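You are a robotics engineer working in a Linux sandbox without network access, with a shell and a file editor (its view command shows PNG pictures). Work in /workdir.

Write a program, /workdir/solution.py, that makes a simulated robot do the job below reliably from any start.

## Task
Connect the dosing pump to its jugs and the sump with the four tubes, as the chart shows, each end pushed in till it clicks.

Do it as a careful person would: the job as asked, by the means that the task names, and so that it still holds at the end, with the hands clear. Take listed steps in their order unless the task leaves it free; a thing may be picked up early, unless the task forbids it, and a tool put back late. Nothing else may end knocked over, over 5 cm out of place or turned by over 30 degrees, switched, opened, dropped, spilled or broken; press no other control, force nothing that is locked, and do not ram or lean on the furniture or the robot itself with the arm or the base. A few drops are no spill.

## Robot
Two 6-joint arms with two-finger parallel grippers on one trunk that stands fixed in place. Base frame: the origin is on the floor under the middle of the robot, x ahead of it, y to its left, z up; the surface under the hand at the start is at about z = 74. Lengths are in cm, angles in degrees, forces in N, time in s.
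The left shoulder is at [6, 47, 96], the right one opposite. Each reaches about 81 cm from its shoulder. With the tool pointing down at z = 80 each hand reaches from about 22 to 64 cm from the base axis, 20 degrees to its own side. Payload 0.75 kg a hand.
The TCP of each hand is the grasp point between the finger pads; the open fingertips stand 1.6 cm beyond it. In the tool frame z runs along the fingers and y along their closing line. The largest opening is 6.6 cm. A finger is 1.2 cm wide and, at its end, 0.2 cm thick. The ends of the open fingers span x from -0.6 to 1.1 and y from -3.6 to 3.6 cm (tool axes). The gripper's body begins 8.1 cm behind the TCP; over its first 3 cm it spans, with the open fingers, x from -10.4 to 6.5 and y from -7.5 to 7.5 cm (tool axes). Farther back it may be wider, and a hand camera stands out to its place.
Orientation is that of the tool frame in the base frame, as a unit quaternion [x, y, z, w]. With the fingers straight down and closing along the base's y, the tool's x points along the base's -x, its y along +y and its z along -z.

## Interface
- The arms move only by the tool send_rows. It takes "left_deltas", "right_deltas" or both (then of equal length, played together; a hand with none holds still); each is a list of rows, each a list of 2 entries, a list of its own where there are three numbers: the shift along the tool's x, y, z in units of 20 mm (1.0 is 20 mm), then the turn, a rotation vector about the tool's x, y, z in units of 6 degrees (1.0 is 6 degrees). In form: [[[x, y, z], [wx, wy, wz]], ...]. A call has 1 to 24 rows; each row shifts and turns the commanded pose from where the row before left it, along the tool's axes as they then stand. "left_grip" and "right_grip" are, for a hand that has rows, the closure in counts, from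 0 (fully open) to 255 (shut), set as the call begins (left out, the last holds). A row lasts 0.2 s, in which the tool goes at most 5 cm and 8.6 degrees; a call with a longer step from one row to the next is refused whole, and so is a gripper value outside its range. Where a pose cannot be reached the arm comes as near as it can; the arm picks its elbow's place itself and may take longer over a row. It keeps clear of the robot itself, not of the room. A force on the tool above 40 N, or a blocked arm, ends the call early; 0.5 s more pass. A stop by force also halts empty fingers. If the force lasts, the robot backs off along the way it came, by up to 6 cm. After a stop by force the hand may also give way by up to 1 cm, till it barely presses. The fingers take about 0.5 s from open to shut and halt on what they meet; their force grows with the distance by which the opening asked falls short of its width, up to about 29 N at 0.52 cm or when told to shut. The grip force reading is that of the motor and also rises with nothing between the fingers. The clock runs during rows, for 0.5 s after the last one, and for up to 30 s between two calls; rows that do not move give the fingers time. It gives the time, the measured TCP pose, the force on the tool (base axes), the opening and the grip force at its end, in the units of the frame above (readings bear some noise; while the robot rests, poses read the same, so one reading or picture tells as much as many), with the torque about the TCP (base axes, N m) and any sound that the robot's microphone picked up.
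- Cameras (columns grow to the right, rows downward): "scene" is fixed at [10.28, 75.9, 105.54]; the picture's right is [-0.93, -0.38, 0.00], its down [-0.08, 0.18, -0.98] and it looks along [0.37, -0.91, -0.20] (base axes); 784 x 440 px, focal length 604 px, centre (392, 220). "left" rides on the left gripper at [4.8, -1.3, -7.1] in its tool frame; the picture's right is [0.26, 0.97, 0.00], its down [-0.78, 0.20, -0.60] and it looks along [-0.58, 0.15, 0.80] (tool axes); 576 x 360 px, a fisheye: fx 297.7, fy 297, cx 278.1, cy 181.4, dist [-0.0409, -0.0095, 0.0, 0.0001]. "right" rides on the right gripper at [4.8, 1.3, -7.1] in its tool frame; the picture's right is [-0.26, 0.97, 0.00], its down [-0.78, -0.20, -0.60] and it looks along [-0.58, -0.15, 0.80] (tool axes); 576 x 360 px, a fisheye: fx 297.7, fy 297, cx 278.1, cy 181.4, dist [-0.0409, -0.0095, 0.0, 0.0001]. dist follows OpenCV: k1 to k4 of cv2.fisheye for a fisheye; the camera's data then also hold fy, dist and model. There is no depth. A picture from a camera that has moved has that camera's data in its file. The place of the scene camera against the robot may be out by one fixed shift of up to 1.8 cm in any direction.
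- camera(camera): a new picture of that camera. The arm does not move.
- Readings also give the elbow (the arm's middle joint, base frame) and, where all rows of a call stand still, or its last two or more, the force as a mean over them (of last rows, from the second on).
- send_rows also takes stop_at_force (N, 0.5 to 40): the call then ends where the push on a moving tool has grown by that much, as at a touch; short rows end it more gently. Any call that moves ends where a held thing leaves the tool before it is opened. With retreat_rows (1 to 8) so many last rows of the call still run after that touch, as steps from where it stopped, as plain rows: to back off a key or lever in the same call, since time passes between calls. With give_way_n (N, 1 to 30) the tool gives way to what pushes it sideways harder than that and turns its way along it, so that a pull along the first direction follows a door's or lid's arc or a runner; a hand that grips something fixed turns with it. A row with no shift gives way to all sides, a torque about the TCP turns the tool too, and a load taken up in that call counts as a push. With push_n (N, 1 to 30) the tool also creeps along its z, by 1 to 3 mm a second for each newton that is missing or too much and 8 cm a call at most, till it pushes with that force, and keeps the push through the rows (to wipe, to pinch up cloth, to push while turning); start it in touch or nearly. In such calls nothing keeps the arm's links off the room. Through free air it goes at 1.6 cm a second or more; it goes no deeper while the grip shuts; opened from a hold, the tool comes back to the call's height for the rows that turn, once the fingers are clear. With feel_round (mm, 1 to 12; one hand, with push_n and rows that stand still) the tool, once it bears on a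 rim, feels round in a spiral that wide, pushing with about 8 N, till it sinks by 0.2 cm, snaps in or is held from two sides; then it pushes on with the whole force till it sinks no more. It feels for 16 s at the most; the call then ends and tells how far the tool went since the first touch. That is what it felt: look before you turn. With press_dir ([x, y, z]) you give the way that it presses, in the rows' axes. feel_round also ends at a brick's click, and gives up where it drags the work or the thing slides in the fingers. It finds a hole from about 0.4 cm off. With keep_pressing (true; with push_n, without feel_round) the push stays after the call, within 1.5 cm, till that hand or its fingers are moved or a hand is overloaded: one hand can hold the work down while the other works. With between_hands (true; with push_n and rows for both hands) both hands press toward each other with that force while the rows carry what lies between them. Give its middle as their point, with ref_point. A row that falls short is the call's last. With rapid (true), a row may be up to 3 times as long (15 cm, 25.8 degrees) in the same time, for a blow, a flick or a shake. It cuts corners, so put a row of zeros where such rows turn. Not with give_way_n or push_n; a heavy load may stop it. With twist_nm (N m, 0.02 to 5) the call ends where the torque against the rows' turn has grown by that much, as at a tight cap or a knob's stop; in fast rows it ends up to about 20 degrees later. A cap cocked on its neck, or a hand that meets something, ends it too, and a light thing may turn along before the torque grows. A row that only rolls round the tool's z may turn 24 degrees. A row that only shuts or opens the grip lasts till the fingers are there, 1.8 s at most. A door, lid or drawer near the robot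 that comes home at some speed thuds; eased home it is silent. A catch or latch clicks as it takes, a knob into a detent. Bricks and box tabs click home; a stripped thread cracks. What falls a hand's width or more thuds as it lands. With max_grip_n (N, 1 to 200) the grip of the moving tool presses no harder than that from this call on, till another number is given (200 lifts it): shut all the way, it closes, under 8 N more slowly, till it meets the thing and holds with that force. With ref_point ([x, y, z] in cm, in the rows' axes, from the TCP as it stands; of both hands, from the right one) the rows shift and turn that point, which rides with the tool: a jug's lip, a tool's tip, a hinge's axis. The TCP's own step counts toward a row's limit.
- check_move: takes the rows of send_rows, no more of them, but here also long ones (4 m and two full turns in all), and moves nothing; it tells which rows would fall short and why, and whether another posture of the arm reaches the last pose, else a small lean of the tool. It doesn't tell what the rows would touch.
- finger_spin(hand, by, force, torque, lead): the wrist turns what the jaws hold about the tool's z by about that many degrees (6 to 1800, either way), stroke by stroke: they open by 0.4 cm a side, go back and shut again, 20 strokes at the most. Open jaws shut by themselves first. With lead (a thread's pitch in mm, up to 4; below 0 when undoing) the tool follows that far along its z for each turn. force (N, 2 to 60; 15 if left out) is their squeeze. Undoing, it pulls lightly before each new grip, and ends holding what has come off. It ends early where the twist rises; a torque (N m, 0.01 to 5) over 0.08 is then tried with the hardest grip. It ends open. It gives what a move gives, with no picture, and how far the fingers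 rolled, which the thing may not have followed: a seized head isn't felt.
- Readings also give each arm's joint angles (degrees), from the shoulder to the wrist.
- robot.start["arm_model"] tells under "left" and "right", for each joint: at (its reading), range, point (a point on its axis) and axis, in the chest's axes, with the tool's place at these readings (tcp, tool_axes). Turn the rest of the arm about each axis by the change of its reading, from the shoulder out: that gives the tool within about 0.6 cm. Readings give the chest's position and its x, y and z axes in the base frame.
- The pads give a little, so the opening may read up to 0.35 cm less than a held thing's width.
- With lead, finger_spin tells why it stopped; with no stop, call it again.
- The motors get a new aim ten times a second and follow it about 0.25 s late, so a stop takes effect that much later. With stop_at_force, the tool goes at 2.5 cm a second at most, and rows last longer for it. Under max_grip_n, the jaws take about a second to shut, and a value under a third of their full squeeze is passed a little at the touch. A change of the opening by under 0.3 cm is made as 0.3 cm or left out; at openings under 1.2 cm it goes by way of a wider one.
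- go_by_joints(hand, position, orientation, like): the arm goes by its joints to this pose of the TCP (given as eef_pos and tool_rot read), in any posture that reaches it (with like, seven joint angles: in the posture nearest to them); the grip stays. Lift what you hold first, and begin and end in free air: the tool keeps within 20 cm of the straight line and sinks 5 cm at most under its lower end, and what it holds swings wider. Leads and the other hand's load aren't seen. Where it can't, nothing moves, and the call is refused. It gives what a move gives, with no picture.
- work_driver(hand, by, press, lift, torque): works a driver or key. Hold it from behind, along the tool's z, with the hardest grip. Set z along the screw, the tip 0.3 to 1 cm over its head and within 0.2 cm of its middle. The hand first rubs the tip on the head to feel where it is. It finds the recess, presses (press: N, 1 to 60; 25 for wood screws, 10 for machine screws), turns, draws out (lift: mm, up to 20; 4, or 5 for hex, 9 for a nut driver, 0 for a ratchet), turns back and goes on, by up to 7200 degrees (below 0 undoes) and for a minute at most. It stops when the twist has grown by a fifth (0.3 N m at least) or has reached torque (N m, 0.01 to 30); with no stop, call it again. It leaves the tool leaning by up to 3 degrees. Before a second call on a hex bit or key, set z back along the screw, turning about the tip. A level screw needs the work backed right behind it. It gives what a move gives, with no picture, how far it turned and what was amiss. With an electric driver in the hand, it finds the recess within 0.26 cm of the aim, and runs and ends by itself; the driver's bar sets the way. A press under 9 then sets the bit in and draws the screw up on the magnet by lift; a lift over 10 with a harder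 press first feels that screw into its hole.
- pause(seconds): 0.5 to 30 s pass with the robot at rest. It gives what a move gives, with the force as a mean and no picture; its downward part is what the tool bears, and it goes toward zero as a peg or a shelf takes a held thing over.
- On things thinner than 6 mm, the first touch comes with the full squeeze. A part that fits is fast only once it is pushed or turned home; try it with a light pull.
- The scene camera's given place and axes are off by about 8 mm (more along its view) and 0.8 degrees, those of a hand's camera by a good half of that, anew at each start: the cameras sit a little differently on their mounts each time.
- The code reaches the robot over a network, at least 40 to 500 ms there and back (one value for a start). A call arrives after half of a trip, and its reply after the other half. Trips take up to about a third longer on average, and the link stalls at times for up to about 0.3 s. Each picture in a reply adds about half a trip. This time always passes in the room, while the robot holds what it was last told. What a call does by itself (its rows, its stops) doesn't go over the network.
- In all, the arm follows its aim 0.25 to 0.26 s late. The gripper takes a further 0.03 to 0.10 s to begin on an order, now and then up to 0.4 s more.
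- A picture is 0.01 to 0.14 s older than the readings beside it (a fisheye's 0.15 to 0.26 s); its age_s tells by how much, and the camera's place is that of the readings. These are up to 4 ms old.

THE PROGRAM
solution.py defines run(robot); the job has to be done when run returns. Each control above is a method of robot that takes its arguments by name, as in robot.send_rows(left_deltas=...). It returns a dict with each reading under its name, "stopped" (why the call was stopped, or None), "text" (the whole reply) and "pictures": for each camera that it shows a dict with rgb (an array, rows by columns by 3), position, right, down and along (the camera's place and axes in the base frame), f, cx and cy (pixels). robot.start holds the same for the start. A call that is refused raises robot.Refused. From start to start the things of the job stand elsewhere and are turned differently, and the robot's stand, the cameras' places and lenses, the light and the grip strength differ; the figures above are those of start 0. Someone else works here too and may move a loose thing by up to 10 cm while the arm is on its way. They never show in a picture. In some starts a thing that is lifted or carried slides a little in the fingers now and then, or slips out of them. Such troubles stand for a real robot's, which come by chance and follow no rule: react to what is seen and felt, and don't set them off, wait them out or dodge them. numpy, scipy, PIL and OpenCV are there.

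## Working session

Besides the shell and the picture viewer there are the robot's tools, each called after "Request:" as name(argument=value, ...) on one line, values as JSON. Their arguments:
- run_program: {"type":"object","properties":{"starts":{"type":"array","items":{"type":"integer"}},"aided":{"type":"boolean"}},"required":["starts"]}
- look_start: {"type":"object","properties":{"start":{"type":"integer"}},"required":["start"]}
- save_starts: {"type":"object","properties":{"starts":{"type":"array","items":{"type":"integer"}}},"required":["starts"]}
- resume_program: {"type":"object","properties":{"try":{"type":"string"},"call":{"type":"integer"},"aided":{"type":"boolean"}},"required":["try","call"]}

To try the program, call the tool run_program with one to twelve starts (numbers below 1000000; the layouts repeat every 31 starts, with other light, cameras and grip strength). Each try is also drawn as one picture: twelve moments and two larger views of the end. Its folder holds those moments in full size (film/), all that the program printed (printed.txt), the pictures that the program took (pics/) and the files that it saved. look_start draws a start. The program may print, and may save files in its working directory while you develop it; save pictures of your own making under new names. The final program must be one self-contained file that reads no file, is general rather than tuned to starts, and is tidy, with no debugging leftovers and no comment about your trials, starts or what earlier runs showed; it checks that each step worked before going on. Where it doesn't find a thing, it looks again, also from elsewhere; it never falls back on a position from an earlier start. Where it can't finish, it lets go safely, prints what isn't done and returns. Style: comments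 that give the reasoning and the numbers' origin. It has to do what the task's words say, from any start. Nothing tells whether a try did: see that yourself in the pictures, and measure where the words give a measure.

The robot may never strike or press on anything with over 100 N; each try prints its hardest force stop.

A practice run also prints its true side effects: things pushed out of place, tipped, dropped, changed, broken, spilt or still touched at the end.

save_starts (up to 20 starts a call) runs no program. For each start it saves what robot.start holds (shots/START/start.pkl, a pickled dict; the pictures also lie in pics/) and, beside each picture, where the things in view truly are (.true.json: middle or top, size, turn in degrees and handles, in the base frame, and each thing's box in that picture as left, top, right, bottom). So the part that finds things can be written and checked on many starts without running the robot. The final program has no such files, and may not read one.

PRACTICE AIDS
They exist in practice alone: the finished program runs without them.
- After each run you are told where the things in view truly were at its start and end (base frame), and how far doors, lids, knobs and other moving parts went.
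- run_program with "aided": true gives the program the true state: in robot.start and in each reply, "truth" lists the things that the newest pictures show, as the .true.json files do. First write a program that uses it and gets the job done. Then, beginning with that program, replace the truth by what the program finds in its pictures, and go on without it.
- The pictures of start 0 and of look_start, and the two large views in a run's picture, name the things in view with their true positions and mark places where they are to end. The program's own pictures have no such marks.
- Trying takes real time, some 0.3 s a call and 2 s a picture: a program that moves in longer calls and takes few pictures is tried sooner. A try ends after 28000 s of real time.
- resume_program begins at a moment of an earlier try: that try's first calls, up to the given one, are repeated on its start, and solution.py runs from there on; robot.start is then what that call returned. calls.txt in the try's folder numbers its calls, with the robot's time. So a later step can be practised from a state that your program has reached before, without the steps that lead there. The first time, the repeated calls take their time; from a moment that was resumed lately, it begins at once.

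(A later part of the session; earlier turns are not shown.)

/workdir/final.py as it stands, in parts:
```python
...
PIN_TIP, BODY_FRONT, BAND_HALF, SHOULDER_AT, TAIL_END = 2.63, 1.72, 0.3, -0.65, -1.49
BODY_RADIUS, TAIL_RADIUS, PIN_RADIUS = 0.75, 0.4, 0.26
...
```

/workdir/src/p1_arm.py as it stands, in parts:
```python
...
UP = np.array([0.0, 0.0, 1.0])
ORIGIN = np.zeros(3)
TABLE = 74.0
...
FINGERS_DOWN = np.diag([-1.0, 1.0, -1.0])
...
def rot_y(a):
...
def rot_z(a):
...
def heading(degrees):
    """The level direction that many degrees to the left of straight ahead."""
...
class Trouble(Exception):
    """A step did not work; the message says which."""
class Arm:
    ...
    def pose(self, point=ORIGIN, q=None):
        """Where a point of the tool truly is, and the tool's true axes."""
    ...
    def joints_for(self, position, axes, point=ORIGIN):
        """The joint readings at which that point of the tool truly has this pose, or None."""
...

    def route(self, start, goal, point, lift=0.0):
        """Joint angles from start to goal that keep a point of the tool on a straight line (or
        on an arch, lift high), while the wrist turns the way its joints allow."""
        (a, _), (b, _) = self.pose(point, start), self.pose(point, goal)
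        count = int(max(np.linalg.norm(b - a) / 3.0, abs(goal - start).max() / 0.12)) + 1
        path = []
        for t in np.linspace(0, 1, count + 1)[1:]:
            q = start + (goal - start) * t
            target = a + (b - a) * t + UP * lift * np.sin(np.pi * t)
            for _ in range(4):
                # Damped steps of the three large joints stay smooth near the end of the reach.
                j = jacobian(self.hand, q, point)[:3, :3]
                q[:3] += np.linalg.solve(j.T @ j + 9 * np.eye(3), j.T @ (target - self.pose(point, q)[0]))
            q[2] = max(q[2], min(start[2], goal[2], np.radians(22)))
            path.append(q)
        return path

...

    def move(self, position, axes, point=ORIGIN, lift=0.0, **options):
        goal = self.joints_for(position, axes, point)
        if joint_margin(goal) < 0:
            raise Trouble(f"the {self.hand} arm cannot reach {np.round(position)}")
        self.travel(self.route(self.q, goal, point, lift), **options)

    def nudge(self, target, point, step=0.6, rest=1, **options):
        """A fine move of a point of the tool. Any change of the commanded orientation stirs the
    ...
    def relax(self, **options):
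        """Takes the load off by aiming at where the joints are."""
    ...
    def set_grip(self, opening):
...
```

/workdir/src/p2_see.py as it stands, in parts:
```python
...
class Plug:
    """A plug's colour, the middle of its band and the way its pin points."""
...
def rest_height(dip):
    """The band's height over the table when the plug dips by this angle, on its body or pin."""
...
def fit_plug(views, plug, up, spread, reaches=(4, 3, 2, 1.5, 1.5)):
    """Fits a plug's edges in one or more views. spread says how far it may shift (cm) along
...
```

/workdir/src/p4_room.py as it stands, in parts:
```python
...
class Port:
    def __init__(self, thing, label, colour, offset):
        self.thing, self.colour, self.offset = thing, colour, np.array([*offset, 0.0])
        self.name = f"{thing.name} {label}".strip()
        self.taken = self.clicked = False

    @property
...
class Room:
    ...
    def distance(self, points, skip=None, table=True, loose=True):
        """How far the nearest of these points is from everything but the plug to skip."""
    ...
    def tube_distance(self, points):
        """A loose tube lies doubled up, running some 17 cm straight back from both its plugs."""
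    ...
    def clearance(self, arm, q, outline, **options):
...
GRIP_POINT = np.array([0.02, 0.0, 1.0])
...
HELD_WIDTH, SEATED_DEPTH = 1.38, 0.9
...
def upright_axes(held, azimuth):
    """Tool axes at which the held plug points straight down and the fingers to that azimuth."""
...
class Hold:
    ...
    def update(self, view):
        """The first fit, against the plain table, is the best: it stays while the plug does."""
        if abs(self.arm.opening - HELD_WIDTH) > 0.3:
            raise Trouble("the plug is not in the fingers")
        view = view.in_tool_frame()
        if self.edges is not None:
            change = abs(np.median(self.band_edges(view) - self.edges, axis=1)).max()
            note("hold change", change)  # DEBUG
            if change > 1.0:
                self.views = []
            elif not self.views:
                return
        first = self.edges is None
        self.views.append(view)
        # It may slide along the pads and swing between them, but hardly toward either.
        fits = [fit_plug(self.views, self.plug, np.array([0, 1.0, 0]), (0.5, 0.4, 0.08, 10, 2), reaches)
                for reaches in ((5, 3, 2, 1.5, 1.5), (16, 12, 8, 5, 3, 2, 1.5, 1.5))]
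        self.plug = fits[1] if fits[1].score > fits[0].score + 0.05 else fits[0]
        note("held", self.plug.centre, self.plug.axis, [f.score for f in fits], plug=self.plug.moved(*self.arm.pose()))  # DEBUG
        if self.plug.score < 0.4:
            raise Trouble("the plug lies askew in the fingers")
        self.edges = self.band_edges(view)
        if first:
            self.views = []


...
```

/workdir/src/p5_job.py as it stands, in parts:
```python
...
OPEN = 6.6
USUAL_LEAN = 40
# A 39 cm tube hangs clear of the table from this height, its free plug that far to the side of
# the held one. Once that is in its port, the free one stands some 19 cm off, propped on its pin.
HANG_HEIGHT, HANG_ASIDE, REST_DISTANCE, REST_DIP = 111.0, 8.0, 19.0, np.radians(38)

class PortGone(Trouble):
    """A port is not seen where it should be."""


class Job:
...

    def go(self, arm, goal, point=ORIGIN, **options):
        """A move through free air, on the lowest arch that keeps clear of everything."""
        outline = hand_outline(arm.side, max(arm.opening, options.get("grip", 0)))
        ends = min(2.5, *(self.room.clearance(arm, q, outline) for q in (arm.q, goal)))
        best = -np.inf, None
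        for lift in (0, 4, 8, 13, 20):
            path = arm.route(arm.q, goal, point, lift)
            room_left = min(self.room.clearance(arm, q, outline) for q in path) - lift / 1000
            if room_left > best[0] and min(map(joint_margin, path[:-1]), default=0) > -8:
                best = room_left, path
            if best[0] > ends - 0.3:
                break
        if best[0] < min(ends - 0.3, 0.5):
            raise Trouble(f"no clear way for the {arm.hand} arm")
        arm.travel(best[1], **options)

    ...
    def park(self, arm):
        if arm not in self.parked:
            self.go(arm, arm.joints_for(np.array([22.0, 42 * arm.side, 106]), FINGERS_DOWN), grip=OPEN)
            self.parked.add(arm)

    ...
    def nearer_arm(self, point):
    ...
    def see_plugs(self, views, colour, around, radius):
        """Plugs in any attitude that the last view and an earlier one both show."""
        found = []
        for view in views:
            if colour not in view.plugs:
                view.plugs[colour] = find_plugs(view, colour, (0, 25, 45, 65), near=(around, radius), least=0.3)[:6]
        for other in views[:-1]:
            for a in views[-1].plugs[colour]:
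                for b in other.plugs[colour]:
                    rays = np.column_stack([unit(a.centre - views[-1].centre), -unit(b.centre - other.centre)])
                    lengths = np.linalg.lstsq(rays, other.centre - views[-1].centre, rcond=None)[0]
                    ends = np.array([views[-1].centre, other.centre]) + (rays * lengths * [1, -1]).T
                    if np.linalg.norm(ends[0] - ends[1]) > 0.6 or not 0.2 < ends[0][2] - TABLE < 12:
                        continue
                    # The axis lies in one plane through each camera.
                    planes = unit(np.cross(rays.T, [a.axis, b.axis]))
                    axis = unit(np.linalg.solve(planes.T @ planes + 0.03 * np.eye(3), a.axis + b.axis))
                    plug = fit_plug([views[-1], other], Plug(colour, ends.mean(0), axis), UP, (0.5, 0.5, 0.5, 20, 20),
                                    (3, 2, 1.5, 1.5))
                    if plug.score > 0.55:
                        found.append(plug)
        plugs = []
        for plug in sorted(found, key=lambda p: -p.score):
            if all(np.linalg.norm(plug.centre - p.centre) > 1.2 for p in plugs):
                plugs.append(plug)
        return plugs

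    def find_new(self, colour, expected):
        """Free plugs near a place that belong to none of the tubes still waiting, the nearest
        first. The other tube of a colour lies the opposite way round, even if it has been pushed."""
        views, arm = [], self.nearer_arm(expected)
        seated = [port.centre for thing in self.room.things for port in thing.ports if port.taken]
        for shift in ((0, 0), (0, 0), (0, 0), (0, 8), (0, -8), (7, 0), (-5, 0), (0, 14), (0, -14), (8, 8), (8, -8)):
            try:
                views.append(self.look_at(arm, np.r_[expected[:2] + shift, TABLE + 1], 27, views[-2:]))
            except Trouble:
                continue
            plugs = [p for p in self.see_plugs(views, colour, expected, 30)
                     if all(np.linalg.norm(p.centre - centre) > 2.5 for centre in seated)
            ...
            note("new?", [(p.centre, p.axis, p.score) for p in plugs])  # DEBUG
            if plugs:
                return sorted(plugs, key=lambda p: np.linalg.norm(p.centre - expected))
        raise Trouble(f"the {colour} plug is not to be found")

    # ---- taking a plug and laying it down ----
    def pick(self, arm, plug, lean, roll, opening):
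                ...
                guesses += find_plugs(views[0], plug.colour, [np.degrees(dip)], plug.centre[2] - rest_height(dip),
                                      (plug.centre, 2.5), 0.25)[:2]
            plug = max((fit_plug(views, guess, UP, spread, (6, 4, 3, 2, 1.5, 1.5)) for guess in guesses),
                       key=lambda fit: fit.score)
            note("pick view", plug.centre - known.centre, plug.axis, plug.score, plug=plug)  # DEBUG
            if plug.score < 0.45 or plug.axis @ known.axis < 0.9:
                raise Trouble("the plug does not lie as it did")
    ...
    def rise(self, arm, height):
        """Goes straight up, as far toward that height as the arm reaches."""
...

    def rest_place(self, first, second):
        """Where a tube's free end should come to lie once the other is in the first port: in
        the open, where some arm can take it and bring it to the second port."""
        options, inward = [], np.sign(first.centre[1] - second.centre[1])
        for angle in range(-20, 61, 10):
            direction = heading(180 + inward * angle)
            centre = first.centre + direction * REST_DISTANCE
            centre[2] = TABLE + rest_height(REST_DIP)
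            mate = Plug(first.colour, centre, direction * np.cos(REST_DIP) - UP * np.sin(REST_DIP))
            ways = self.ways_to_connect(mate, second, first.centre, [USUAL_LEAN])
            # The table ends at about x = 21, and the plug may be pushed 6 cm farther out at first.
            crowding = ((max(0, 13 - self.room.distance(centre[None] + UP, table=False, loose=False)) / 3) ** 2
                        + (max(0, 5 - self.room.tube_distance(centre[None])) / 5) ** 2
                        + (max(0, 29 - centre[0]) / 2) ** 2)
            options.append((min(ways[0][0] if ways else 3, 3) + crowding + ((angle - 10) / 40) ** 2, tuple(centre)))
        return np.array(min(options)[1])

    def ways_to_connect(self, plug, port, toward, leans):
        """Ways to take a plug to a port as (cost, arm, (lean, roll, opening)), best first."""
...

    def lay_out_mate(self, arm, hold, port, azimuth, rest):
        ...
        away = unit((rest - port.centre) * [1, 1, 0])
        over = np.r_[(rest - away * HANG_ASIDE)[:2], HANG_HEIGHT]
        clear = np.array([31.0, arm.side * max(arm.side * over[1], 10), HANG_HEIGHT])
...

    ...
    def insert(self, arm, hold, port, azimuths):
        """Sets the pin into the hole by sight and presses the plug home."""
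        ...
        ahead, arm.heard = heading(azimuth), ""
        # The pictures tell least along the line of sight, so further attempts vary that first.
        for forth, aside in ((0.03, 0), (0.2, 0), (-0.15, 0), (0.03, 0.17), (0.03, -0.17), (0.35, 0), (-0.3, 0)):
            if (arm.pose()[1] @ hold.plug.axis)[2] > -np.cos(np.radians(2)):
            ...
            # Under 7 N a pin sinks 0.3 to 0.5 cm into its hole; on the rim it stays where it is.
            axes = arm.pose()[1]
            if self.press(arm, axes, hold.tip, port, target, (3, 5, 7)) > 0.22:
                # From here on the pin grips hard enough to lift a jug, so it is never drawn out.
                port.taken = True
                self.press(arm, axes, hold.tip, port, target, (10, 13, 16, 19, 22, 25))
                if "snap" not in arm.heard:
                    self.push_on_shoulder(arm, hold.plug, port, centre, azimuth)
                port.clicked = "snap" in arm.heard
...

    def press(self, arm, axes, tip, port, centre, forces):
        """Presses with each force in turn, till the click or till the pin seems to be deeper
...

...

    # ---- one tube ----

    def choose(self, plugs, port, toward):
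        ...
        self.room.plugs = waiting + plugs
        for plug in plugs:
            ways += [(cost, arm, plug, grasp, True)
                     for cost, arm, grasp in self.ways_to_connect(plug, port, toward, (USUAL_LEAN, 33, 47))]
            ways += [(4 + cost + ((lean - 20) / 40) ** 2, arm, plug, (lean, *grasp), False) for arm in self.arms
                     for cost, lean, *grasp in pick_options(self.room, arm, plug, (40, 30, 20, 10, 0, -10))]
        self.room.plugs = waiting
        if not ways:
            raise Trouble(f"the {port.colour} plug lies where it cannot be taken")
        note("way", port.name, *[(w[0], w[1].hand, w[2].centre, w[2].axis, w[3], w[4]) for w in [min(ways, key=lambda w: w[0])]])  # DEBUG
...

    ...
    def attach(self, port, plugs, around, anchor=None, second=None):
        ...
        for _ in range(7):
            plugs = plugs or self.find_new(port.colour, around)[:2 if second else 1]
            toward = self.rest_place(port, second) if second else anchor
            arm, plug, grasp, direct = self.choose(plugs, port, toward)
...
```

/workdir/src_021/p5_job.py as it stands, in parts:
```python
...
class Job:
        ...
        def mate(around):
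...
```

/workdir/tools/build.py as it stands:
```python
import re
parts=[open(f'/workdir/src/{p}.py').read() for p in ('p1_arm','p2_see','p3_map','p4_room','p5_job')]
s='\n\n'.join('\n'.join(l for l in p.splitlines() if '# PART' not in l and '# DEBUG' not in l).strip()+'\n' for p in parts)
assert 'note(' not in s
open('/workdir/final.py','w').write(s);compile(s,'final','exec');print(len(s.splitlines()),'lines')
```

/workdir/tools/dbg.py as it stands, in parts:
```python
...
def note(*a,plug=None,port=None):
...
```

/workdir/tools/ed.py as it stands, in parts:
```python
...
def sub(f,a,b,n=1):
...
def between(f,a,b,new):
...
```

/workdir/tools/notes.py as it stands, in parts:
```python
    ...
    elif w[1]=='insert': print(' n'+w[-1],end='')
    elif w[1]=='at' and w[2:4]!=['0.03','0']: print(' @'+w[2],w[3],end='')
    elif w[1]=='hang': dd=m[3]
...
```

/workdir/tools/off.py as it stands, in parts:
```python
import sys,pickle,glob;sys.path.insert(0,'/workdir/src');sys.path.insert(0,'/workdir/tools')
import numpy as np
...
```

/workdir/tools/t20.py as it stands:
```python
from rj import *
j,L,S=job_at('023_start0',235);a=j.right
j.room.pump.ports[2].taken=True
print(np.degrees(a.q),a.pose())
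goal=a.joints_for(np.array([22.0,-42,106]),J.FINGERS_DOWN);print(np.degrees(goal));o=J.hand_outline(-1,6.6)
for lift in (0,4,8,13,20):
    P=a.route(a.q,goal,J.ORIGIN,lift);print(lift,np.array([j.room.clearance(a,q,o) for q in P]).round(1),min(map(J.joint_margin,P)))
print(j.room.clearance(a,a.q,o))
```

```bash
cd /workdir; cp -r src src_023; cat tools/ed.py; cat > /tmp/e1.py <<'EOF'
import sys;sys.path.insert(0,'/workdir/tools')
from ed import *
A='/workdir/src/p1_arm.py';R='/workdir/src/p4_room.py';J='/workdir/src/p5_job.py'
sub(A,'def route(self, start, goal, point, lift=0.0):','def route(self, start, goal, point, bow=ORIGIN):')
sub(A,'on an arch, lift high), while','on an arch, that far off it), while')
sub(A,'UP * lift * np.sin(np.pi * t)','np.array(bow) * np.sin(np.pi * t)')
sub(A,'point=ORIGIN, lift=0.0, **options','point=ORIGIN, **options')
sub(A,'self.route(self.q, goal, point, lift)','self.route(self.q, goal, point)')
sub(J,'''        for lift in (0, 4, 8, 13, 20):
            path = arm.route(arm.q, goal, point, lift)
            room_left = min(self.room.clearance(arm, q, outline) for q in path) - lift / 1000
''','''        for forth, lift in ((0, 0), (0, 4), (0, 8), (0, 13), (0, 20), (5, 8), (9, 14), (14, 22), (-6, 10)):
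            path = arm.route(arm.q, goal, point, (forth, 0, lift))
            room_left = min(self.room.clearance(arm, q, outline) for q in path) - lift / 1000
''')
sub(J,'''            self.go(arm, arm.joints_for(np.array([22.0, 42 * arm.side, 106]), FINGERS_DOWN), grip=OPEN)
''','''            goal = arm.joints_for(np.array([22.0, 42 * arm.side, 106]), FINGERS_DOWN)
            try:
                self.go(arm, goal, grip=OPEN)
            except Trouble:
                self.rise(arm, 12)
                self.go(arm, arm.joints_for(np.array([36.0, 22 * arm.side, 106]), FINGERS_DOWN), grip=OPEN)
                self.go(arm, goal)
''')
between(J,'# A 39 cm tube hangs clear','\n\nclass PortGone','''# A 39 cm tube hangs clear of the table from this height, and is let down this far from its port.
HANG_HEIGHT, HANG_OUT = 111.0, 11.0
# With one plug in that port, the other stands this far off, propped on its pin and turned aside.
REST_DISTANCE, REST_DIP, REST_TURN = 15.5, np.radians(34), 50
''')
between(J,'    def rest_place(','    def ways_to_connect(','''    def rest_place(self, first, second):
        """Where a tube's free end should come to lie once the other is in the first port: in
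        the open, where some arm can take it and bring it to the second port."""
        options = []
        for angle in range(-20, 41, 10):
            centre = first.centre + heading(180 + first.side * angle) * REST_DISTANCE
            centre[2] = TABLE + rest_height(REST_DIP)
            axis = heading(180 + first.side * (angle - REST_TURN)) * np.cos(REST_DIP) - UP * np.sin(REST_DIP)
            ways = self.ways_to_connect(Plug(first.colour, centre, axis), second, first.centre, [USUAL_LEAN])
            # The table ends at about x = 21, and the plug first touches down 6 cm farther out.
            crowding = ((max(0, 10 - self.room.distance(centre[None] + UP, table=False, loose=False)) / 3) ** 2
                        + (max(0, 5 - self.room.tube_distance(centre[None])) / 5) ** 2
                        + (max(0, 31 - centre[0]) / 2) ** 2)
            options.append((min(ways[0][0] if ways else 3, 3) + crowding + ((angle - 10) / 20) ** 2, tuple(centre)))
        return np.array(min(options)[1])

''')
sub(J,'over = np.r_[(rest - away * HANG_ASIDE)[:2], HANG_HEIGHT]','over = np.r_[(port.centre + away * HANG_OUT)[:2], HANG_HEIGHT]')
sub(R,'''        self.taken = self.clicked = False
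''','''        # The jugs stand to the pump's left, the sump to its right.
        self.side = {"jug": 1, "pump": 0, "sump": -1}[thing.kind]
        self.taken = self.clicked = False
''')
sub(J,'''        for plug in plugs:
            ways += [(cost, arm, plug, grasp, True)
                     for cost, arm, grasp in self.ways_to_connect(plug, port, toward, (USUAL_LEAN, 33, 47))]
            ways += [(4 + cost + ((lean - 20) / 40) ** 2, arm, plug, (lean, *grasp), False) for arm in self.arms
''','''        for plug in plugs:
            # A tube keeps the bend it lay in. Taken by its one plug, it later curls out over the
            # open table; taken by the other, toward the back, and its free end ends up at the pump.
            curl = 3 * any(np.cross(plug.axis, mate.centre - plug.centre)[2] * port.side < 0 for mate in plugs)
            ways += [(curl + cost, arm, plug, grasp, True)
                     for cost, arm, grasp in self.ways_to_connect(plug, port, toward, (USUAL_LEAN, 33, 47))]
            ways += [(curl + 4 + cost + ((lean - 20) / 40) ** 2, arm, plug, (lean, *grasp), False) for arm in self.arms
''')
between(J,'    def press(self','    # ---- one tube','''    def press(self, arm, tip, port, centre, forces):
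        """Presses with each force in turn, till the click or till the pin seems to be deeper
        than it can go. Returns how deep it is."""
        axes = arm.pose()[1]
        for force in forces:
            push = -UP * force
            if port.thing.kind == "pump":
                # The pump's ports stand 1.5 cm out over its foot and 8 cm above it. Its weight
                # holds it against some 15 N; the rest of the push leans backward by that ratio.
                push = push + rot_z(port.thing.yaw)[:, 0] * max(0, force - 15) * 1.5 / 8
            # A straight plug clicks by about 19 N. One that stands 5 degrees askew jams, so from
            # there on it is also rocked about its pin, the one way it can swing in the fingers.
            for rock in (0,) if force < 19 else (0, -4, 4):
                arm.press(np.r_[centre[:2], arm.pose(tip)[0][2] - 0.15], axes @ rot_y(np.radians(rock)), tip, push)
                depth = centre[2] - arm.pose(tip)[0][2]
                note("press", force, arm.pose(tip)[0] - centre, arm.force, arm.heard)  # DEBUG
                if "snap" in arm.heard or depth > SEATED_DEPTH + 0.3:
                    return depth
        return depth

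    def push_on_shoulder(self, arm, held, port, centre, azimuth):
        """For a plug that slides in the fingers before it clicks. They take it anew by its thin
        tail and bear on the body's shoulder below."""
        # The fingers' lowest corner lies 0.85 cm below the grip point.
        tip = GRIP_POINT + held.axis * (0.85 - SHOULDER_AT + PIN_TIP)
        depth = 0.35
        for _ in range(4):
            note("shoulder", depth)  # DEBUG
            arm.relax()
            arm.set_grip(2.4)
            arm.move(centre + UP * 0.5, upright_axes(held, azimuth), tip, step=0.8)
            for _ in range(2):
                arm.nudge(centre - UP * depth, tip, rest=2)
            arm.set_grip(0)
            note("tail", arm.opening)  # DEBUG
            if arm.opening < TAIL_RADIUS / 2:
                port.taken = False
                raise Trouble(f"the plug does not stand in the {port.name}")
            if abs(arm.opening - 2 * TAIL_RADIUS) > 0.3:
                # They have closed on the tube above the tail, or on the body below it.
                depth += 0.3 * np.sign(2 * TAIL_RADIUS - arm.opening)
                continue
            self.press(arm, tip, port, centre, (6, 12, 16, 19, 23, 27, 30))
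            if "snap" in arm.heard:
                return

''')
sub(J,'''            axes = arm.pose()[1]
            if self.press(arm, axes, hold.tip, port, target, (3, 5, 7)) > 0.22:''','''            if self.press(arm, hold.tip, port, target, (3, 5, 7)) > 0.22:''')
sub(J,'self.press(arm, axes, hold.tip, port, target, (10, 13, 16, 19, 22, 25))','self.press(arm, hold.tip, port, target, (10, 13, 16, 19, 22, 25))')
sub(J,'self.push_on_shoulder(arm, hold.plug, port, centre, azimuth)','self.push_on_shoulder(arm, hold.plug, port, target, azimuth)')
sub(J,'''        # The pictures tell least along the line of sight, so further attempts vary that first.
        for forth, aside in ((0.03, 0), (0.2, 0), (-0.15, 0), (0.03, 0.17), (0.03, -0.17), (0.35, 0), (-0.3, 0)):''','''        # The pin finds the hole from about 0.15 cm off. The pictures tell least along the line
        # of sight, so further attempts vary that first.
        for forth, aside in ((0, 0), (-0.2, 0), (0.2, 0), (-0.38, 0), (0, 0.2), (0, -0.2), (0.38, 0)):''')
sub(R,'''        self.plug = fits[1] if fits[1].score > fits[0].score + 0.05 else fits[0]
''','''        before, self.plug = self.plug, fits[1] if fits[1].score > fits[0].score + 0.05 else fits[0]
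''')
sub(R,'''        if self.plug.score < 0.4:
''','''        # In shadow few edges show; a weak fit will do if it is what was expected.
        as_expected = np.linalg.norm(self.plug.centre - before.centre) < 0.35 and self.plug.axis @ before.axis > 0.995
        if self.plug.score < (0.25 if as_expected else 0.42):
''')
sub(J,'''                    if plug.score > 0.55:
                        found.append(plug)
        plugs = []
        for plug in sorted(found, key=lambda p: -p.score):
            if all(np.linalg.norm(plug.centre - p.centre) > 1.2 for p in plugs):
                plugs.append(plug)
        return plugs
''','''                    if plug.score > 0.55:
                        found.append((plug, {a, b}))
        plugs, used = [], set()
        for plug, sightings in sorted(found, key=lambda pair: -pair[0].score):
            if not sightings & used and all(np.linalg.norm(plug.centre - p.centre) > 1.2 for p in plugs):
                plugs.append(plug)
                used |= sightings
        return plugs
''')
sub(J,'''    def find_new(self, colour, expected):
        """Free plugs near a place that belong to none of the tubes still waiting, the nearest
        first. The other tube of a colour lies the opposite way round, even if it has been pushed."""
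        views, arm = [], self.nearer_arm(expected)
''','''    def find_new(self, colour, expected, count):
        """So many free plugs, the nearest to a place, that belong to none of the tubes still waiting.
        The other tube of a colour lies the opposite way round, even if it has been pushed."""
        views, best, arm = [], [], self.nearer_arm(expected)
''')
sub(J,'''            if plugs:
                return sorted(plugs, key=lambda p: np.linalg.norm(p.centre - expected))
        raise Trouble(f"the {colour} plug is not to be found")
''','''            best = max(plugs, best, key=len)
            if len(best) >= (count if len(views) < 5 else 1):
                return sorted(best, key=lambda p: np.linalg.norm(p.centre - expected))[:count]
        raise Trouble(f"the {colour} plug is not to be found")
''')
sub(J,'''            plugs = plugs or self.find_new(port.colour, around)[:2 if second else 1]
''','''            count = 2 if second else 1
            if len(plugs) != count:
                plugs = self.find_new(port.colour, plugs[0].centre if plugs else around, count)
''')
sub(J,'''                                      (plug.centre, 2.5), 0.25)[:2]
            plug = max((fit_plug(views, guess, UP, spread, (6, 4, 3, 2, 1.5, 1.5)) for guess in guesses),
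                       key=lambda fit: fit.score)
''','''                                      (plug.centre, 1.8), 0.25)[:2]
            plug = max((fit_plug(views, guess, UP, spread, (6, 4, 3, 2, 1.5, 1.5)) for guess in guesses),
                       key=lambda fit: fit.score - 0.15 * np.linalg.norm(fit.centre - known.centre))
''')
sub(J,'''            if plug.score < 0.45 or plug.axis @ known.axis < 0.9:''','''            if plug.score < 0.45 or plug.axis @ known.axis < 0.9 or np.linalg.norm(plug.centre - known.centre) > 1.4:''')
EOF
python /tmp/e1.py && cd tools && sed -i "s/!=\['0.03','0'\]/!=['0','0']/" notes.py && python build.py && sed -i 's/a.route(a.q,goal,J.ORIGIN,lift)/a.route(a.q,goal,J.ORIGIN,(lift*.63,0,lift))/' t20.py && python t20.py
```

```text
import re
def sub(f,a,b,n=1):
    s=open(f).read();assert s.count(a)>=1,(f,a[:60]);assert n==0 or s.count(a)==n,(s.count(a),a[:60]);open(f,'w').write(s.replace(a,b))
def between(f,a,b,new):
    s=open(f).read();i=s.index(a);j=s.index(b,i) if b else len(s);open(f,'w').write(s[:i]+new+s[j:])
1615 lines
[  60.2    29.74  125.07 -127.71   58.63  163.71] (array([ 39.51, -11.21,  86.1 ]), array([[-0.27, -0.34,  0.9 ],
       [-0.07,  0.94,  0.34],
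       [-0.96,  0.03, -0.28]]))
[ 15.17 -37.13 122.05   3.08  97.08  17.81]
0 [ 3.1  2.   1.1  0.2 -0.5 -1.3 -2.  -2.6 -2.9 -3.1 -3.1 -2.7 -2.1 -1.3 -0.2  1.1  2.4  3.8  4.3  4.2  3.9  3.5] 17.918570849881892
4 [ 3.4  2.7  2.   1.5  1.   0.5  0.  -0.3 -0.5 -0.5 -0.4 -0.2  0.3  0.9  1.6  2.5  3.4  4.4  5.1  4.7  4.2  3.5] 17.918570849881892
8 [3.7 3.3 3.  2.8 2.6 2.3 2.1 2.  2.  2.  2.1 2.3 2.6 2.9 3.3 3.8 4.5 5.5 6.  5.2 4.4 3.5] 17.918570849881892
13 [4.1 4.1 4.2 4.5 4.6 4.7 4.7 4.8 4.9 5.  5.1 5.2 5.3 5.3 5.4 6.  6.7 7.  7.1 5.9 4.7 3.5] 17.918570849881892
20 [ 4.6  5.2  6.   6.8  7.5  8.   8.4  8.8  9.   9.1  9.1  9.   9.3  9.6 10.  10.2  9.9  9.4  8.5  6.8  5.1  3.5] 17.918570849881892
4.202065547132815
```

```bash
cd /workdir; python tools/build.py; grep -n "def press\|def find_new\|curl" src/p5_job.py; cat solution.py
```

```text
1615 lines
171:    def find_new(self, colour, expected, count):
404:    def press(self, arm, tip, port, centre, forces):
458:            # A tube keeps the bend it lay in. Taken by its one plug, it later curls out over the
460:            curl = 3 * any(np.cross(plug.axis, mate.centre - plug.centre)[2] * port.side < 0 for mate in plugs)
461:            ways += [(curl + cost, arm, plug, grasp, True)
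463:            ways += [(curl + 4 + cost + ((lean - 20) / 40) ** 2, arm, plug, (lean, *grasp), False) for arm in self.arms
import sys;sys.path.insert(0,'/workdir/tools');sys.path.insert(0,'/workdir/src')
import dbg,p5_job
def run(robot): dbg.harness(p5_job,robot)
```

Request:
run_program(starts=[0,1,4,13,14,19], aided=true)

```text
start 0: the program ran to its end; ended at 662 s after 400 calls; force stops 0; side effects: none; picture: runs/024_start0/film.png
truly, at the start (base frame, cm): red dosing tube middle [35.8, 4.9, 74.3]; red tube plug middle [29.0, -4.7, 74.8], turned -19.0 degrees; red tube plug middle [33.3, -6.3, 74.8], turned 158.0 degrees; blue dosing tube middle [30.5, 20.3, 74.4]; blue tube plug middle [28.7, 8.7, 74.8], turned -179.0 degrees; blue tube plug middle [33.3, 8.9, 74.8], turned 6.0 degrees; red dosing tube middle [28.1, -34.3, 74.4]; red tube plug middle [26.5, -22.7, 74.8], turned -2.0 degrees; red tube plug middle [31.1, -23.0, 74.8], turned 175.0 degrees; blue dosing tube middle [38.5, -32.1, 74.4]; blue tube plug middle [37.3, -20.5, 74.8], turned 173.0 degrees; blue tube plug middle [41.9, -20.9, 74.8], turned -2.0 degrees; nano sump middle [50.9, -29.0, 79.3], turned -88.0 degrees; twin dosing pump middle [52.0, -5.0, 78.0], turned -85.0 degrees; buffer jug middle [50.6, 12.3, 79.9], turned -107.0 degrees; calcium jug middle [50.6, 24.3, 79.9], turned -91.0 degrees
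truly, at the end (base frame, cm): red dosing tube middle [50.1, 12.0, 93.4]; red tube plug middle [47.6, 24.4, 85.7], turned 68.0 degrees; red tube plug middle [47.8, 1.6, 83.2], turned -139.0 degrees; blue dosing tube middle [51.1, 1.7, 93.6]; blue tube plug middle [47.7, 13.2, 85.8], turned 99.0 degrees; blue tube plug middle [48.6, -8.0, 83.1], turned -138.0 degrees; red dosing tube middle [49.7, -12.4, 93.7]; red tube plug middle [46.2, -24.0, 85.7], turned 108.0 degrees; red tube plug middle [48.2, -2.7, 83.2], turned -25.0 degrees; blue dosing tube middle [49.9, -20.1, 94.5]; blue tube plug middle [46.4, -30.4, 85.8], turned 90.0 degrees; blue tube plug middle [49.1, -12.2, 83.2], turned -28.0 degrees; nano sump middle [50.9, -29.0, 79.3], turned -88.0 degrees; calcium jug middle [50.6, 24.3, 79.9], turned -91.0 degrees
calls 401 taken 8 t 919 cpu 19

start 1: the program ran to its end; ended at 760 s after 421 calls; force stops 0; side effects: none; picture: runs/024_start1/film.png
truly, at the start (base frame, cm): red dosing tube middle [42.1, 14.3, 74.5]; red tube plug middle [42.3, 2.1, 74.8], turned -8.0 degrees; red tube plug middle [50.5, 5.5, 74.8], turned 28.0 degrees; blue dosing tube middle [38.5, 9.7, 74.4]; blue tube plug middle [33.5, -0.9, 74.8], turned 165.0 degrees; blue tube plug middle [38.0, -2.0, 74.8], turned 123.0 degrees; red dosing tube middle [36.7, -28.2, 74.5]; red tube plug middle [33.0, -16.5, 74.8], turned 8.0 degrees; red tube plug middle [38.2, -17.0, 74.8], turned -37.0 degrees; blue dosing tube middle [42.7, -26.4, 74.8]; blue tube plug middle [45.4, -15.5, 74.7], turned 171.0 degrees; blue tube plug middle [48.2, -16.5, 74.8], turned 161.0 degrees; buffer jug middle [58.1, 17.8, 79.9], turned -92.0 degrees; calcium jug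 middle [58.0, 28.2, 79.9], turned -91.0 degrees; twin dosing pump middle [57.0, -0.2, 78.0], turned -89.0 degrees; nano sump middle [57.8, -22.3, 79.3], turned -86.0 degrees
truly, at the end (base frame, cm): red dosing tube middle [56.6, 16.4, 93.6]; red tube plug middle [55.0, 28.3, 85.7], turned 72.0 degrees; red tube plug middle [53.3, 6.8, 83.2], turned -134.0 degrees; blue dosing tube middle [56.8, 6.2, 93.8]; blue tube plug middle [55.1, 17.9, 85.7], turned 82.0 degrees; blue tube plug middle [53.4, -2.8, 83.2], turned -158.0 degrees; red dosing tube middle [55.5, -6.1, 94.1]; red tube plug middle [53.0, -17.4, 85.8], turned 113.0 degrees; red tube plug middle [53.4, 2.5, 83.2], turned -26.0 degrees; blue dosing tube middle [53.4, -14.4, 94.9]; blue tube plug middle [53.4, -23.8, 85.7], turned -48.0 degrees; blue tube plug middle [53.4, -7.1, 83.2], turned -80.0 degrees
calls 422 taken 8 t 1052 cpu 20

start 4: the program ran to its end; ended at 661 s after 383 calls; force stops 0; side effects: none; picture: runs/024_start4/film.png
truly, at the start (base frame, cm): red dosing tube middle [35.8, 27.4, 74.4]; red tube plug middle [36.5, 15.8, 74.8], turned 17.0 degrees; red tube plug middle [41.0, 16.9, 74.8], turned -168.0 degrees; blue dosing tube middle [28.0, 33.3, 74.4]; blue tube plug middle [28.1, 21.6, 74.8], turned -170.0 degrees; blue tube plug middle [32.6, 22.5, 74.8], turned 14.0 degrees; red dosing tube middle [29.2, -3.6, 74.4]; red tube plug middle [24.0, 6.9, 74.8], turned 17.0 degrees; red tube plug middle [28.5, 8.1, 74.8], turned -167.0 degrees; blue dosing tube middle [31.5, -15.7, 74.5]; blue tube plug middle [33.6, -4.1, 74.8], turned -109.0 degrees; blue tube plug middle [38.1, -6.1, 74.8], turned 155.0 degrees; calcium jug middle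 [50.5, 34.1, 79.9], turned -93.0 degrees; buffer jug middle [51.7, 22.4, 79.9], turned -93.0 degrees; nano sump middle [51.3, -19.3, 79.3], turned -97.0 degrees; twin dosing pump middle [50.2, 6.2, 78.0], turned -93.0 degrees
truly, at the end (base frame, cm): red dosing tube middle [49.9, 22.8, 93.6]; red tube plug middle [47.5, 34.3, 85.8], turned 70.0 degrees; red tube plug middle [47.0, 13.3, 83.2], turned -125.0 degrees; blue dosing tube middle [50.8, 11.7, 93.7]; blue tube plug middle [48.7, 22.6, 85.7], turned 90.0 degrees; blue tube plug middle [46.5, 3.7, 83.1], turned -122.0 degrees; red dosing tube middle [49.6, -1.6, 93.9]; red tube plug middle [47.5, -13.5, 85.7], turned 109.0 degrees; red tube plug middle [46.8, 9.0, 83.2], turned -20.0 degrees; blue dosing tube middle [48.8, -7.9, 92.7]; blue tube plug middle [46.7, -19.9, 85.7], turned 99.0 degrees; blue tube plug middle [46.3, -0.6, 83.1], turned -32.0 degrees; calcium jug middle [50.5, 34.1, 79.9], turned -93.0 degrees; buffer jug middle [51.7, 22.4, 79.9], turned -93.0 degrees
calls 384 taken 8 t 909 cpu 20

start 13: the program ran to its end; ended at 646 s after 379 calls; force stops 0; side effects: none; picture: runs/024_start13/film.png
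truly, at the start (base frame, cm): red dosing tube middle [46.0, 13.4, 74.4]; red tube plug middle [44.6, 1.8, 74.8], turned 7.0 degrees; red tube plug middle [49.2, 2.2, 74.8], turned -178.0 degrees; blue dosing tube middle [37.4, 16.6, 74.4]; blue tube plug middle [35.0, 5.1, 74.8], turned 178.0 degrees; blue tube plug middle [39.6, 5.1, 74.8], turned 2.0 degrees; red dosing tube middle [30.7, -22.0, 74.5]; red tube plug middle [30.9, -10.2, 74.8], turned -13.0 degrees; red tube plug middle [36.7, -11.8, 74.8], turned -106.0 degrees; blue dosing tube middle [36.4, -13.5, 74.4]; blue tube plug middle [34.9, -1.9, 74.8], turned 173.0 degrees; blue tube plug middle [39.5, -2.2, 74.8], turned 3.0 degrees; buffer jug middle [56.7, 16.1, 79.9], turned -100.0 degrees; calcium jug middle [58.0, 28.4, 79.9], turned -87.0 degrees; twin dosing pump middle [58.8, -0.7, 78.0], turned -95.0 degrees; nano sump middle [54.6, -22.3, 79.3], turned -90.0 degrees
truly, at the end (base frame, cm): red dosing tube middle [57.0, 16.1, 94.1]; red tube plug middle [55.1, 28.1, 85.8], turned 101.0 degrees; red tube plug middle [55.9, 6.5, 83.1], turned -132.0 degrees; blue dosing tube middle [57.5, 5.7, 93.5]; blue tube plug middle [53.8, 16.6, 85.7], turned 71.0 degrees; blue tube plug middle [55.0, -3.1, 83.1], turned -153.0 degrees; red dosing tube middle [55.1, -6.6, 94.0]; red tube plug middle [50.1, -17.0, 85.8], turned 110.0 degrees; red tube plug middle [55.5, 2.3, 83.2], turned -17.0 degrees; blue dosing tube middle [54.2, -14.3, 94.7]; blue tube plug middle [50.1, -23.5, 85.7], turned 97.0 degrees; blue tube plug middle [54.7, -7.3, 83.1], turned -51.0 degrees
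calls 380 taken 8 t 910 cpu 19

start 14: the program ran to its end; ended at 711 s after 413 calls; force stops 0; side effects: none; picture: runs/024_start14/film.png
truly, at the start (base frame, cm): red dosing tube middle [38.6, 0.5, 74.3]; red tube plug middle [33.1, -10.0, 74.8], turned -8.0 degrees; red tube plug middle [37.7, -10.7, 74.8], turned -9.0 degrees; blue dosing tube middle [43.2, 5.9, 74.5]; blue tube plug middle [38.8, -4.5, 74.8], turned 160.0 degrees; blue tube plug middle [43.1, -6.1, 74.8], turned 156.0 degrees; red dosing tube middle [28.0, -33.9, 74.3]; red tube plug middle [29.1, -22.2, 74.8], turned -16.0 degrees; red tube plug middle [33.5, -23.5, 74.8], turned 162.0 degrees; blue dosing tube middle [35.5, -28.6, 74.4]; blue tube plug middle [36.6, -16.9, 74.8], turned 161.0 degrees; blue tube plug middle [41.0, -18.2, 74.8], turned -14.0 degrees; buffer jug middle [51.7, 6.7, 79.9], turned -96.0 degrees; nano sump middle [54.0, -35.5, 79.3], turned -94.0 degrees; calcium jug middle [54.5, 19.0, 79.9], turned -90.0 degrees; twin dosing pump middle [55.9, -10.7, 78.0], turned -85.0 degrees
truly, at the end (base frame, cm): red dosing tube middle [54.9, 6.1, 92.6]; red tube plug middle [51.5, 19.0, 85.7], turned 72.0 degrees; red tube plug middle [51.8, -4.1, 83.2], turned -163.0 degrees; blue dosing tube middle [54.0, -3.4, 93.1]; blue tube plug middle [48.7, 7.0, 85.7], turned 86.0 degrees; blue tube plug middle [52.6, -13.7, 83.2], turned -96.0 degrees; red dosing tube middle [53.0, -18.8, 94.4]; red tube plug middle [49.9, -30.0, 85.8], turned 112.0 degrees; red tube plug middle [52.1, -8.4, 83.2], turned -19.0 degrees; blue dosing tube middle [52.5, -24.5, 93.3]; blue tube plug middle [49.4, -36.3, 85.8], turned 89.0 degrees; blue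 tube plug middle [53.0, -17.9, 83.2], turned -41.0 degrees; nano sump middle [54.0, -35.5, 79.3], turned -94.0 degrees
calls 414 taken 8 t 1018 cpu 21

start 19: the program ran to its end; ended at 752 s after 373 calls; force stops 0; side effects: none; picture: runs/024_start19/film.png
truly, at the start (base frame, cm): red dosing tube middle [36.5, 18.1, 74.7]; red tube plug middle [37.6, 6.7, 74.8], turned -72.0 degrees; red tube plug middle [41.8, 7.7, 74.8], turned -163.0 degrees; blue dosing tube middle [34.1, 15.0, 74.4]; blue tube plug middle [28.3, 5.2, 74.8], turned 164.0 degrees; blue tube plug middle [33.4, 2.8, 74.8], turned 7.0 degrees; red dosing tube middle [30.7, -23.4, 74.4]; red tube plug middle [31.2, -11.7, 74.8], turned -12.0 degrees; red tube plug middle [35.7, -12.8, 74.8], turned 155.0 degrees; blue dosing tube middle [39.3, -11.7, 74.3]; blue tube plug middle [39.5, 0.2, 74.8], turned 162.0 degrees; blue tube plug middle [43.9, -1.1, 74.8], turned -16.0 degrees; buffer jug middle [52.9, 22.2, 79.9], turned -88.0 degrees; calcium jug middle [50.9, 33.1, 79.9], turned -86.0 degrees; nano sump middle [56.7, -18.5, 79.3], turned -93.0 degrees; twin dosing pump middle [53.8, 4.5, 78.0], turned -89.0 degrees
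truly, at the end (base frame, cm): red dosing tube middle [51.6, 21.3, 93.5]; red tube plug middle [47.9, 32.9, 85.7], turned 70.0 degrees; red tube plug middle [50.1, 11.3, 83.1], turned -120.0 degrees; blue dosing tube middle [53.1, 10.8, 93.6]; blue tube plug middle [49.9, 22.0, 85.7], turned 88.0 degrees; blue tube plug middle [50.3, 1.7, 83.1], turned -149.0 degrees; red dosing tube middle [53.8, -2.1, 94.2]; red tube plug middle [52.5, -13.1, 85.7], turned 109.0 degrees; red tube plug middle [50.2, 7.0, 83.1], turned -31.0 degrees; blue dosing tube middle [53.7, -8.0, 93.1]; blue tube plug middle [52.1, -19.4, 85.8], turned 97.0 degrees; blue tube plug middle [50.4, -2.5, 83.1], turned -38.0 degrees; calcium jug middle [50.9, 33.1, 79.9], turned -86.0 degrees
calls 374 taken 8 t 991 cpu 19
```

```bash
cd /workdir/tools; python notes.py 024
```

```text
## 024_start0
50 buffer jug L c0.4 (29,9) h-83 dip-0 40 0 held.85 n-100 d-170 <22:-1.19 22:-1.16 22:-1.21> SHOULDER <12:.61 16:.83!>
112 pump B in R c0.8 (33,9) h146 dip31 40 -20 held.62 n20 <13:.54 16:-1.01!>
149 calcium jug L c0.0 (30,-4) h-105 dip-1 40 0 held.85 n-110 d-170 <10:.60 13:-1.05!>
195 pump A in L c0.4 (33,23) h136 dip33 40 0 held.80 n10 <16:.66 19:-1.03!>
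232 sump A R c0.3 (27,-23) h91 dip0 40 0 held.80 n110 d170 <13:.61 16:.98!>
278 pump A out R c1.3 (31,-21) h-136 dip33 33 0 held.45 n0 <19:.52 19:.90!>
316 sump B R c2.3 (38,-21) h91 dip0 40 -10 held.85 n110 d170 <13:.66 16:-1.00!>
363 pump B out R c1.4 (32,-27) h-143 dip36 33 0 held.44 n0 <19:.61 19:-1.33!>
   400 P: All eight plugs clicked home.
## 024_start1
50 buffer jug L c0.3 (34,-1) h-111 dip1 40 0 held.80 n-100 d-170 <16:.56 19:.99!>
97 pump B in L c1.2 (39,13) h160 dip41 40 0 held.73 n-10 <10:.56 13:.96!>
131 calcium jug L c0.0 (42,2) h-86 dip1 40 0 held.86 n-110 d-170 <13:.56 16:.95!>
178 pump A in L c0.3 (40,23) h143 dip33 40 0 held.85 n10 <13:.57 16:.96!>
213 sump A R c0.3 (33,-18) h95 dip-1 40 0 held.85 n110 d170 <13:.57 16:.99!>
260 pump A out R c1.5 (36,-17) h-130 dip31 33 0 held.55 n0 <19:.59 19:-1.06!>
296 sump B R c3.1 (45,-17) h75 dip-0 40 -10
   298 P: sump B: the plug does not lie as it did
304 sump B R c6.2 (45,-16) h39 dip-2 40 10 held.73 n110 d170 <10:.55 13:.99!>
349 pump B out R c1.0 (44,-16) h-160 dip38 33 0 held.27
   362 P: pump B out: the plug lies askew in the fingers
373 pump B out R c1.0 (43,-17) h-161 dip44 40 0 held.55 n-10 <3:.07 5:.08 7:.09> @-0.20 0 <16:.62 19:-1.15!>
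   421 P: All eight plugs clicked home.
## 024_start13
50 buffer jug L c0.3 (35,6) h-87 dip-0 40 0 held.82 n-110 d-170 <16:.59 19:-1.02!>
97 pump B in L c1.6 (39,15) h135 dip33 40 0 held.82 n-10 <13:.58 16:-1.14!>
131 calcium jug L c2.0 (45,3) h-81 dip-0 33 10 held.87 n-100 d-170 <13:.62 16:.98!>
178 pump A in L c0.8 (42,24) h138 dip36 33 0 held.76 n10 <19:.63 19:-1.04!>
215 sump A R c0.4 (31,-10) h79 dip0 40 0 held.82 n110 d170 <13:.52 16:.92!>
264 pump A out R c2.9 (34,-14) h-136 dip39 33 0 held.45 n10 <13:.51 16:.92!>
298 sump B R c0.1 (35,-2) h92 dip0 40 0 held.80 n100 d170 <13:.51 16:.90!>
343 pump B out R c1.3 (35,-18) h-144 dip31 33 0 held.56 n-10 <13:.56 16:-1.00!>
   379 P: All eight plugs clicked home.
## 024_start14
50 calcium jug L c0.1 (34,-10) h-105 dip1 40 0 held.80 n-110 d180 <13:.56 16:.98!>
99 pump A in L c1.6 (37,17) h137 dip36 33 0 held.77 n-10 <16:.53 19:.85!>
134 buffer jug R c4.8 (40,-4) h-116 dip1 -10 0 DETOUR
   137 P: buffer jug: the plug does not lie as it did
143 buffer jug L c0.5 (37,-3) h-95 dip1 40 0 held.82 n-90 d-170 <16:.59 19:-1.02!>
191 pump B in R c0.2 (36,2) h136 dip26 40 -10 held.75 n60 <13:.56 16:.96!>
228 sump A R c0.3 (29,-23) h70 dip-0 40 0 held.82 n110 d170 <25:-1.11 25:-1.13 25:-1.12> SHOULDER <16:.40 19:.76!>
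297 pump A out R c1.4 (34,-26) h-158 dip48 33 10 held.66 n0 <13:.54 16:-1.04!>
332 sump B R c0.1 (37,-18) h67 dip0 40 0 held.75 n90 d170 <10:.48 13:.92!>
376 pump B out R c1.5 (35,-31) h-147 dip30 33 0 held.66 n0 <16:.55 19:.95!>
   413 P: All eight plugs clicked home.
## 024_start19
50 buffer jug L c0.5 (28,6) h-104 dip-0 40 0 held.82 n-90 d-170 <13:.63 16:-1.04!>
96 pump B in L c0.5 (34,16) h161 dip41 40 0 held.80 n10 <13:.57 16:-1.04!>
131 calcium jug L c0.3 (37,7) h-72 dip-0 40 0 held.77 n-110 d-170 <10:.51 13:-1.00!>
177 pump A in L c0.2 (33,30) h140 dip45 40 0 held.77 n30 <13:.67 16:-1.11!>
211 sump A R c0.4 (31,-12) h80 dip0 40 0 held.72 n110 d170 <13:.59 16:-1.01!>
258 pump A out R c1.6 (36,-11) h-133 dip33 33 0 held.51 n10 <13:.56 16:.99!>
292 sump B R c0.3 (39,-0) h76 dip1 40 0 held.76 n100 d170 <13:.55 16:-1.00!>
338 pump B out R c0.8 (37,-17) h-139 dip32 33 0 held.49 n0 <13:.59 16:-1.01!>
   373 P: All eight plugs clicked home.
## 024_start4
50 buffer jug L c0.5 (28,22) h-79 dip0 40 0 held.85 n-90 d-170 <13:.59 16:-1.00!>
98 pump B in L c0.2 (35,18) h147 dip34 40 0 held.75 n20 <13:.49 16:.95!>
132 calcium jug L c0.0 (37,17) h-74 dip0 40 0 held.82 n-110 d-170 <13:.64 16:.98!>
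177 pump A in L c0.1 (33,30) h143 dip32 40 0 held.76 n30 <19:.55 19:-1.22!>
214 sump A R c0.3 (25,7) h106 dip-0 40 0 held.86 n110 d170 <13:.56 16:.97!>
260 pump A out L c1.2 (31,-10) h-135 dip34 40 20 held.54 n0 <16:.51 19:.93!>
298 sump B R c0.4 (34,-4) h74 dip0 40 0 held.80 n100 d170 <13:.51 16:.93!>
346 pump B out R c0.7 (32,-15) h-144 dip31 40 0 held.54 n0 <13:.53 16:-1.03!>
   383 P: All eight plugs clicked home.
```

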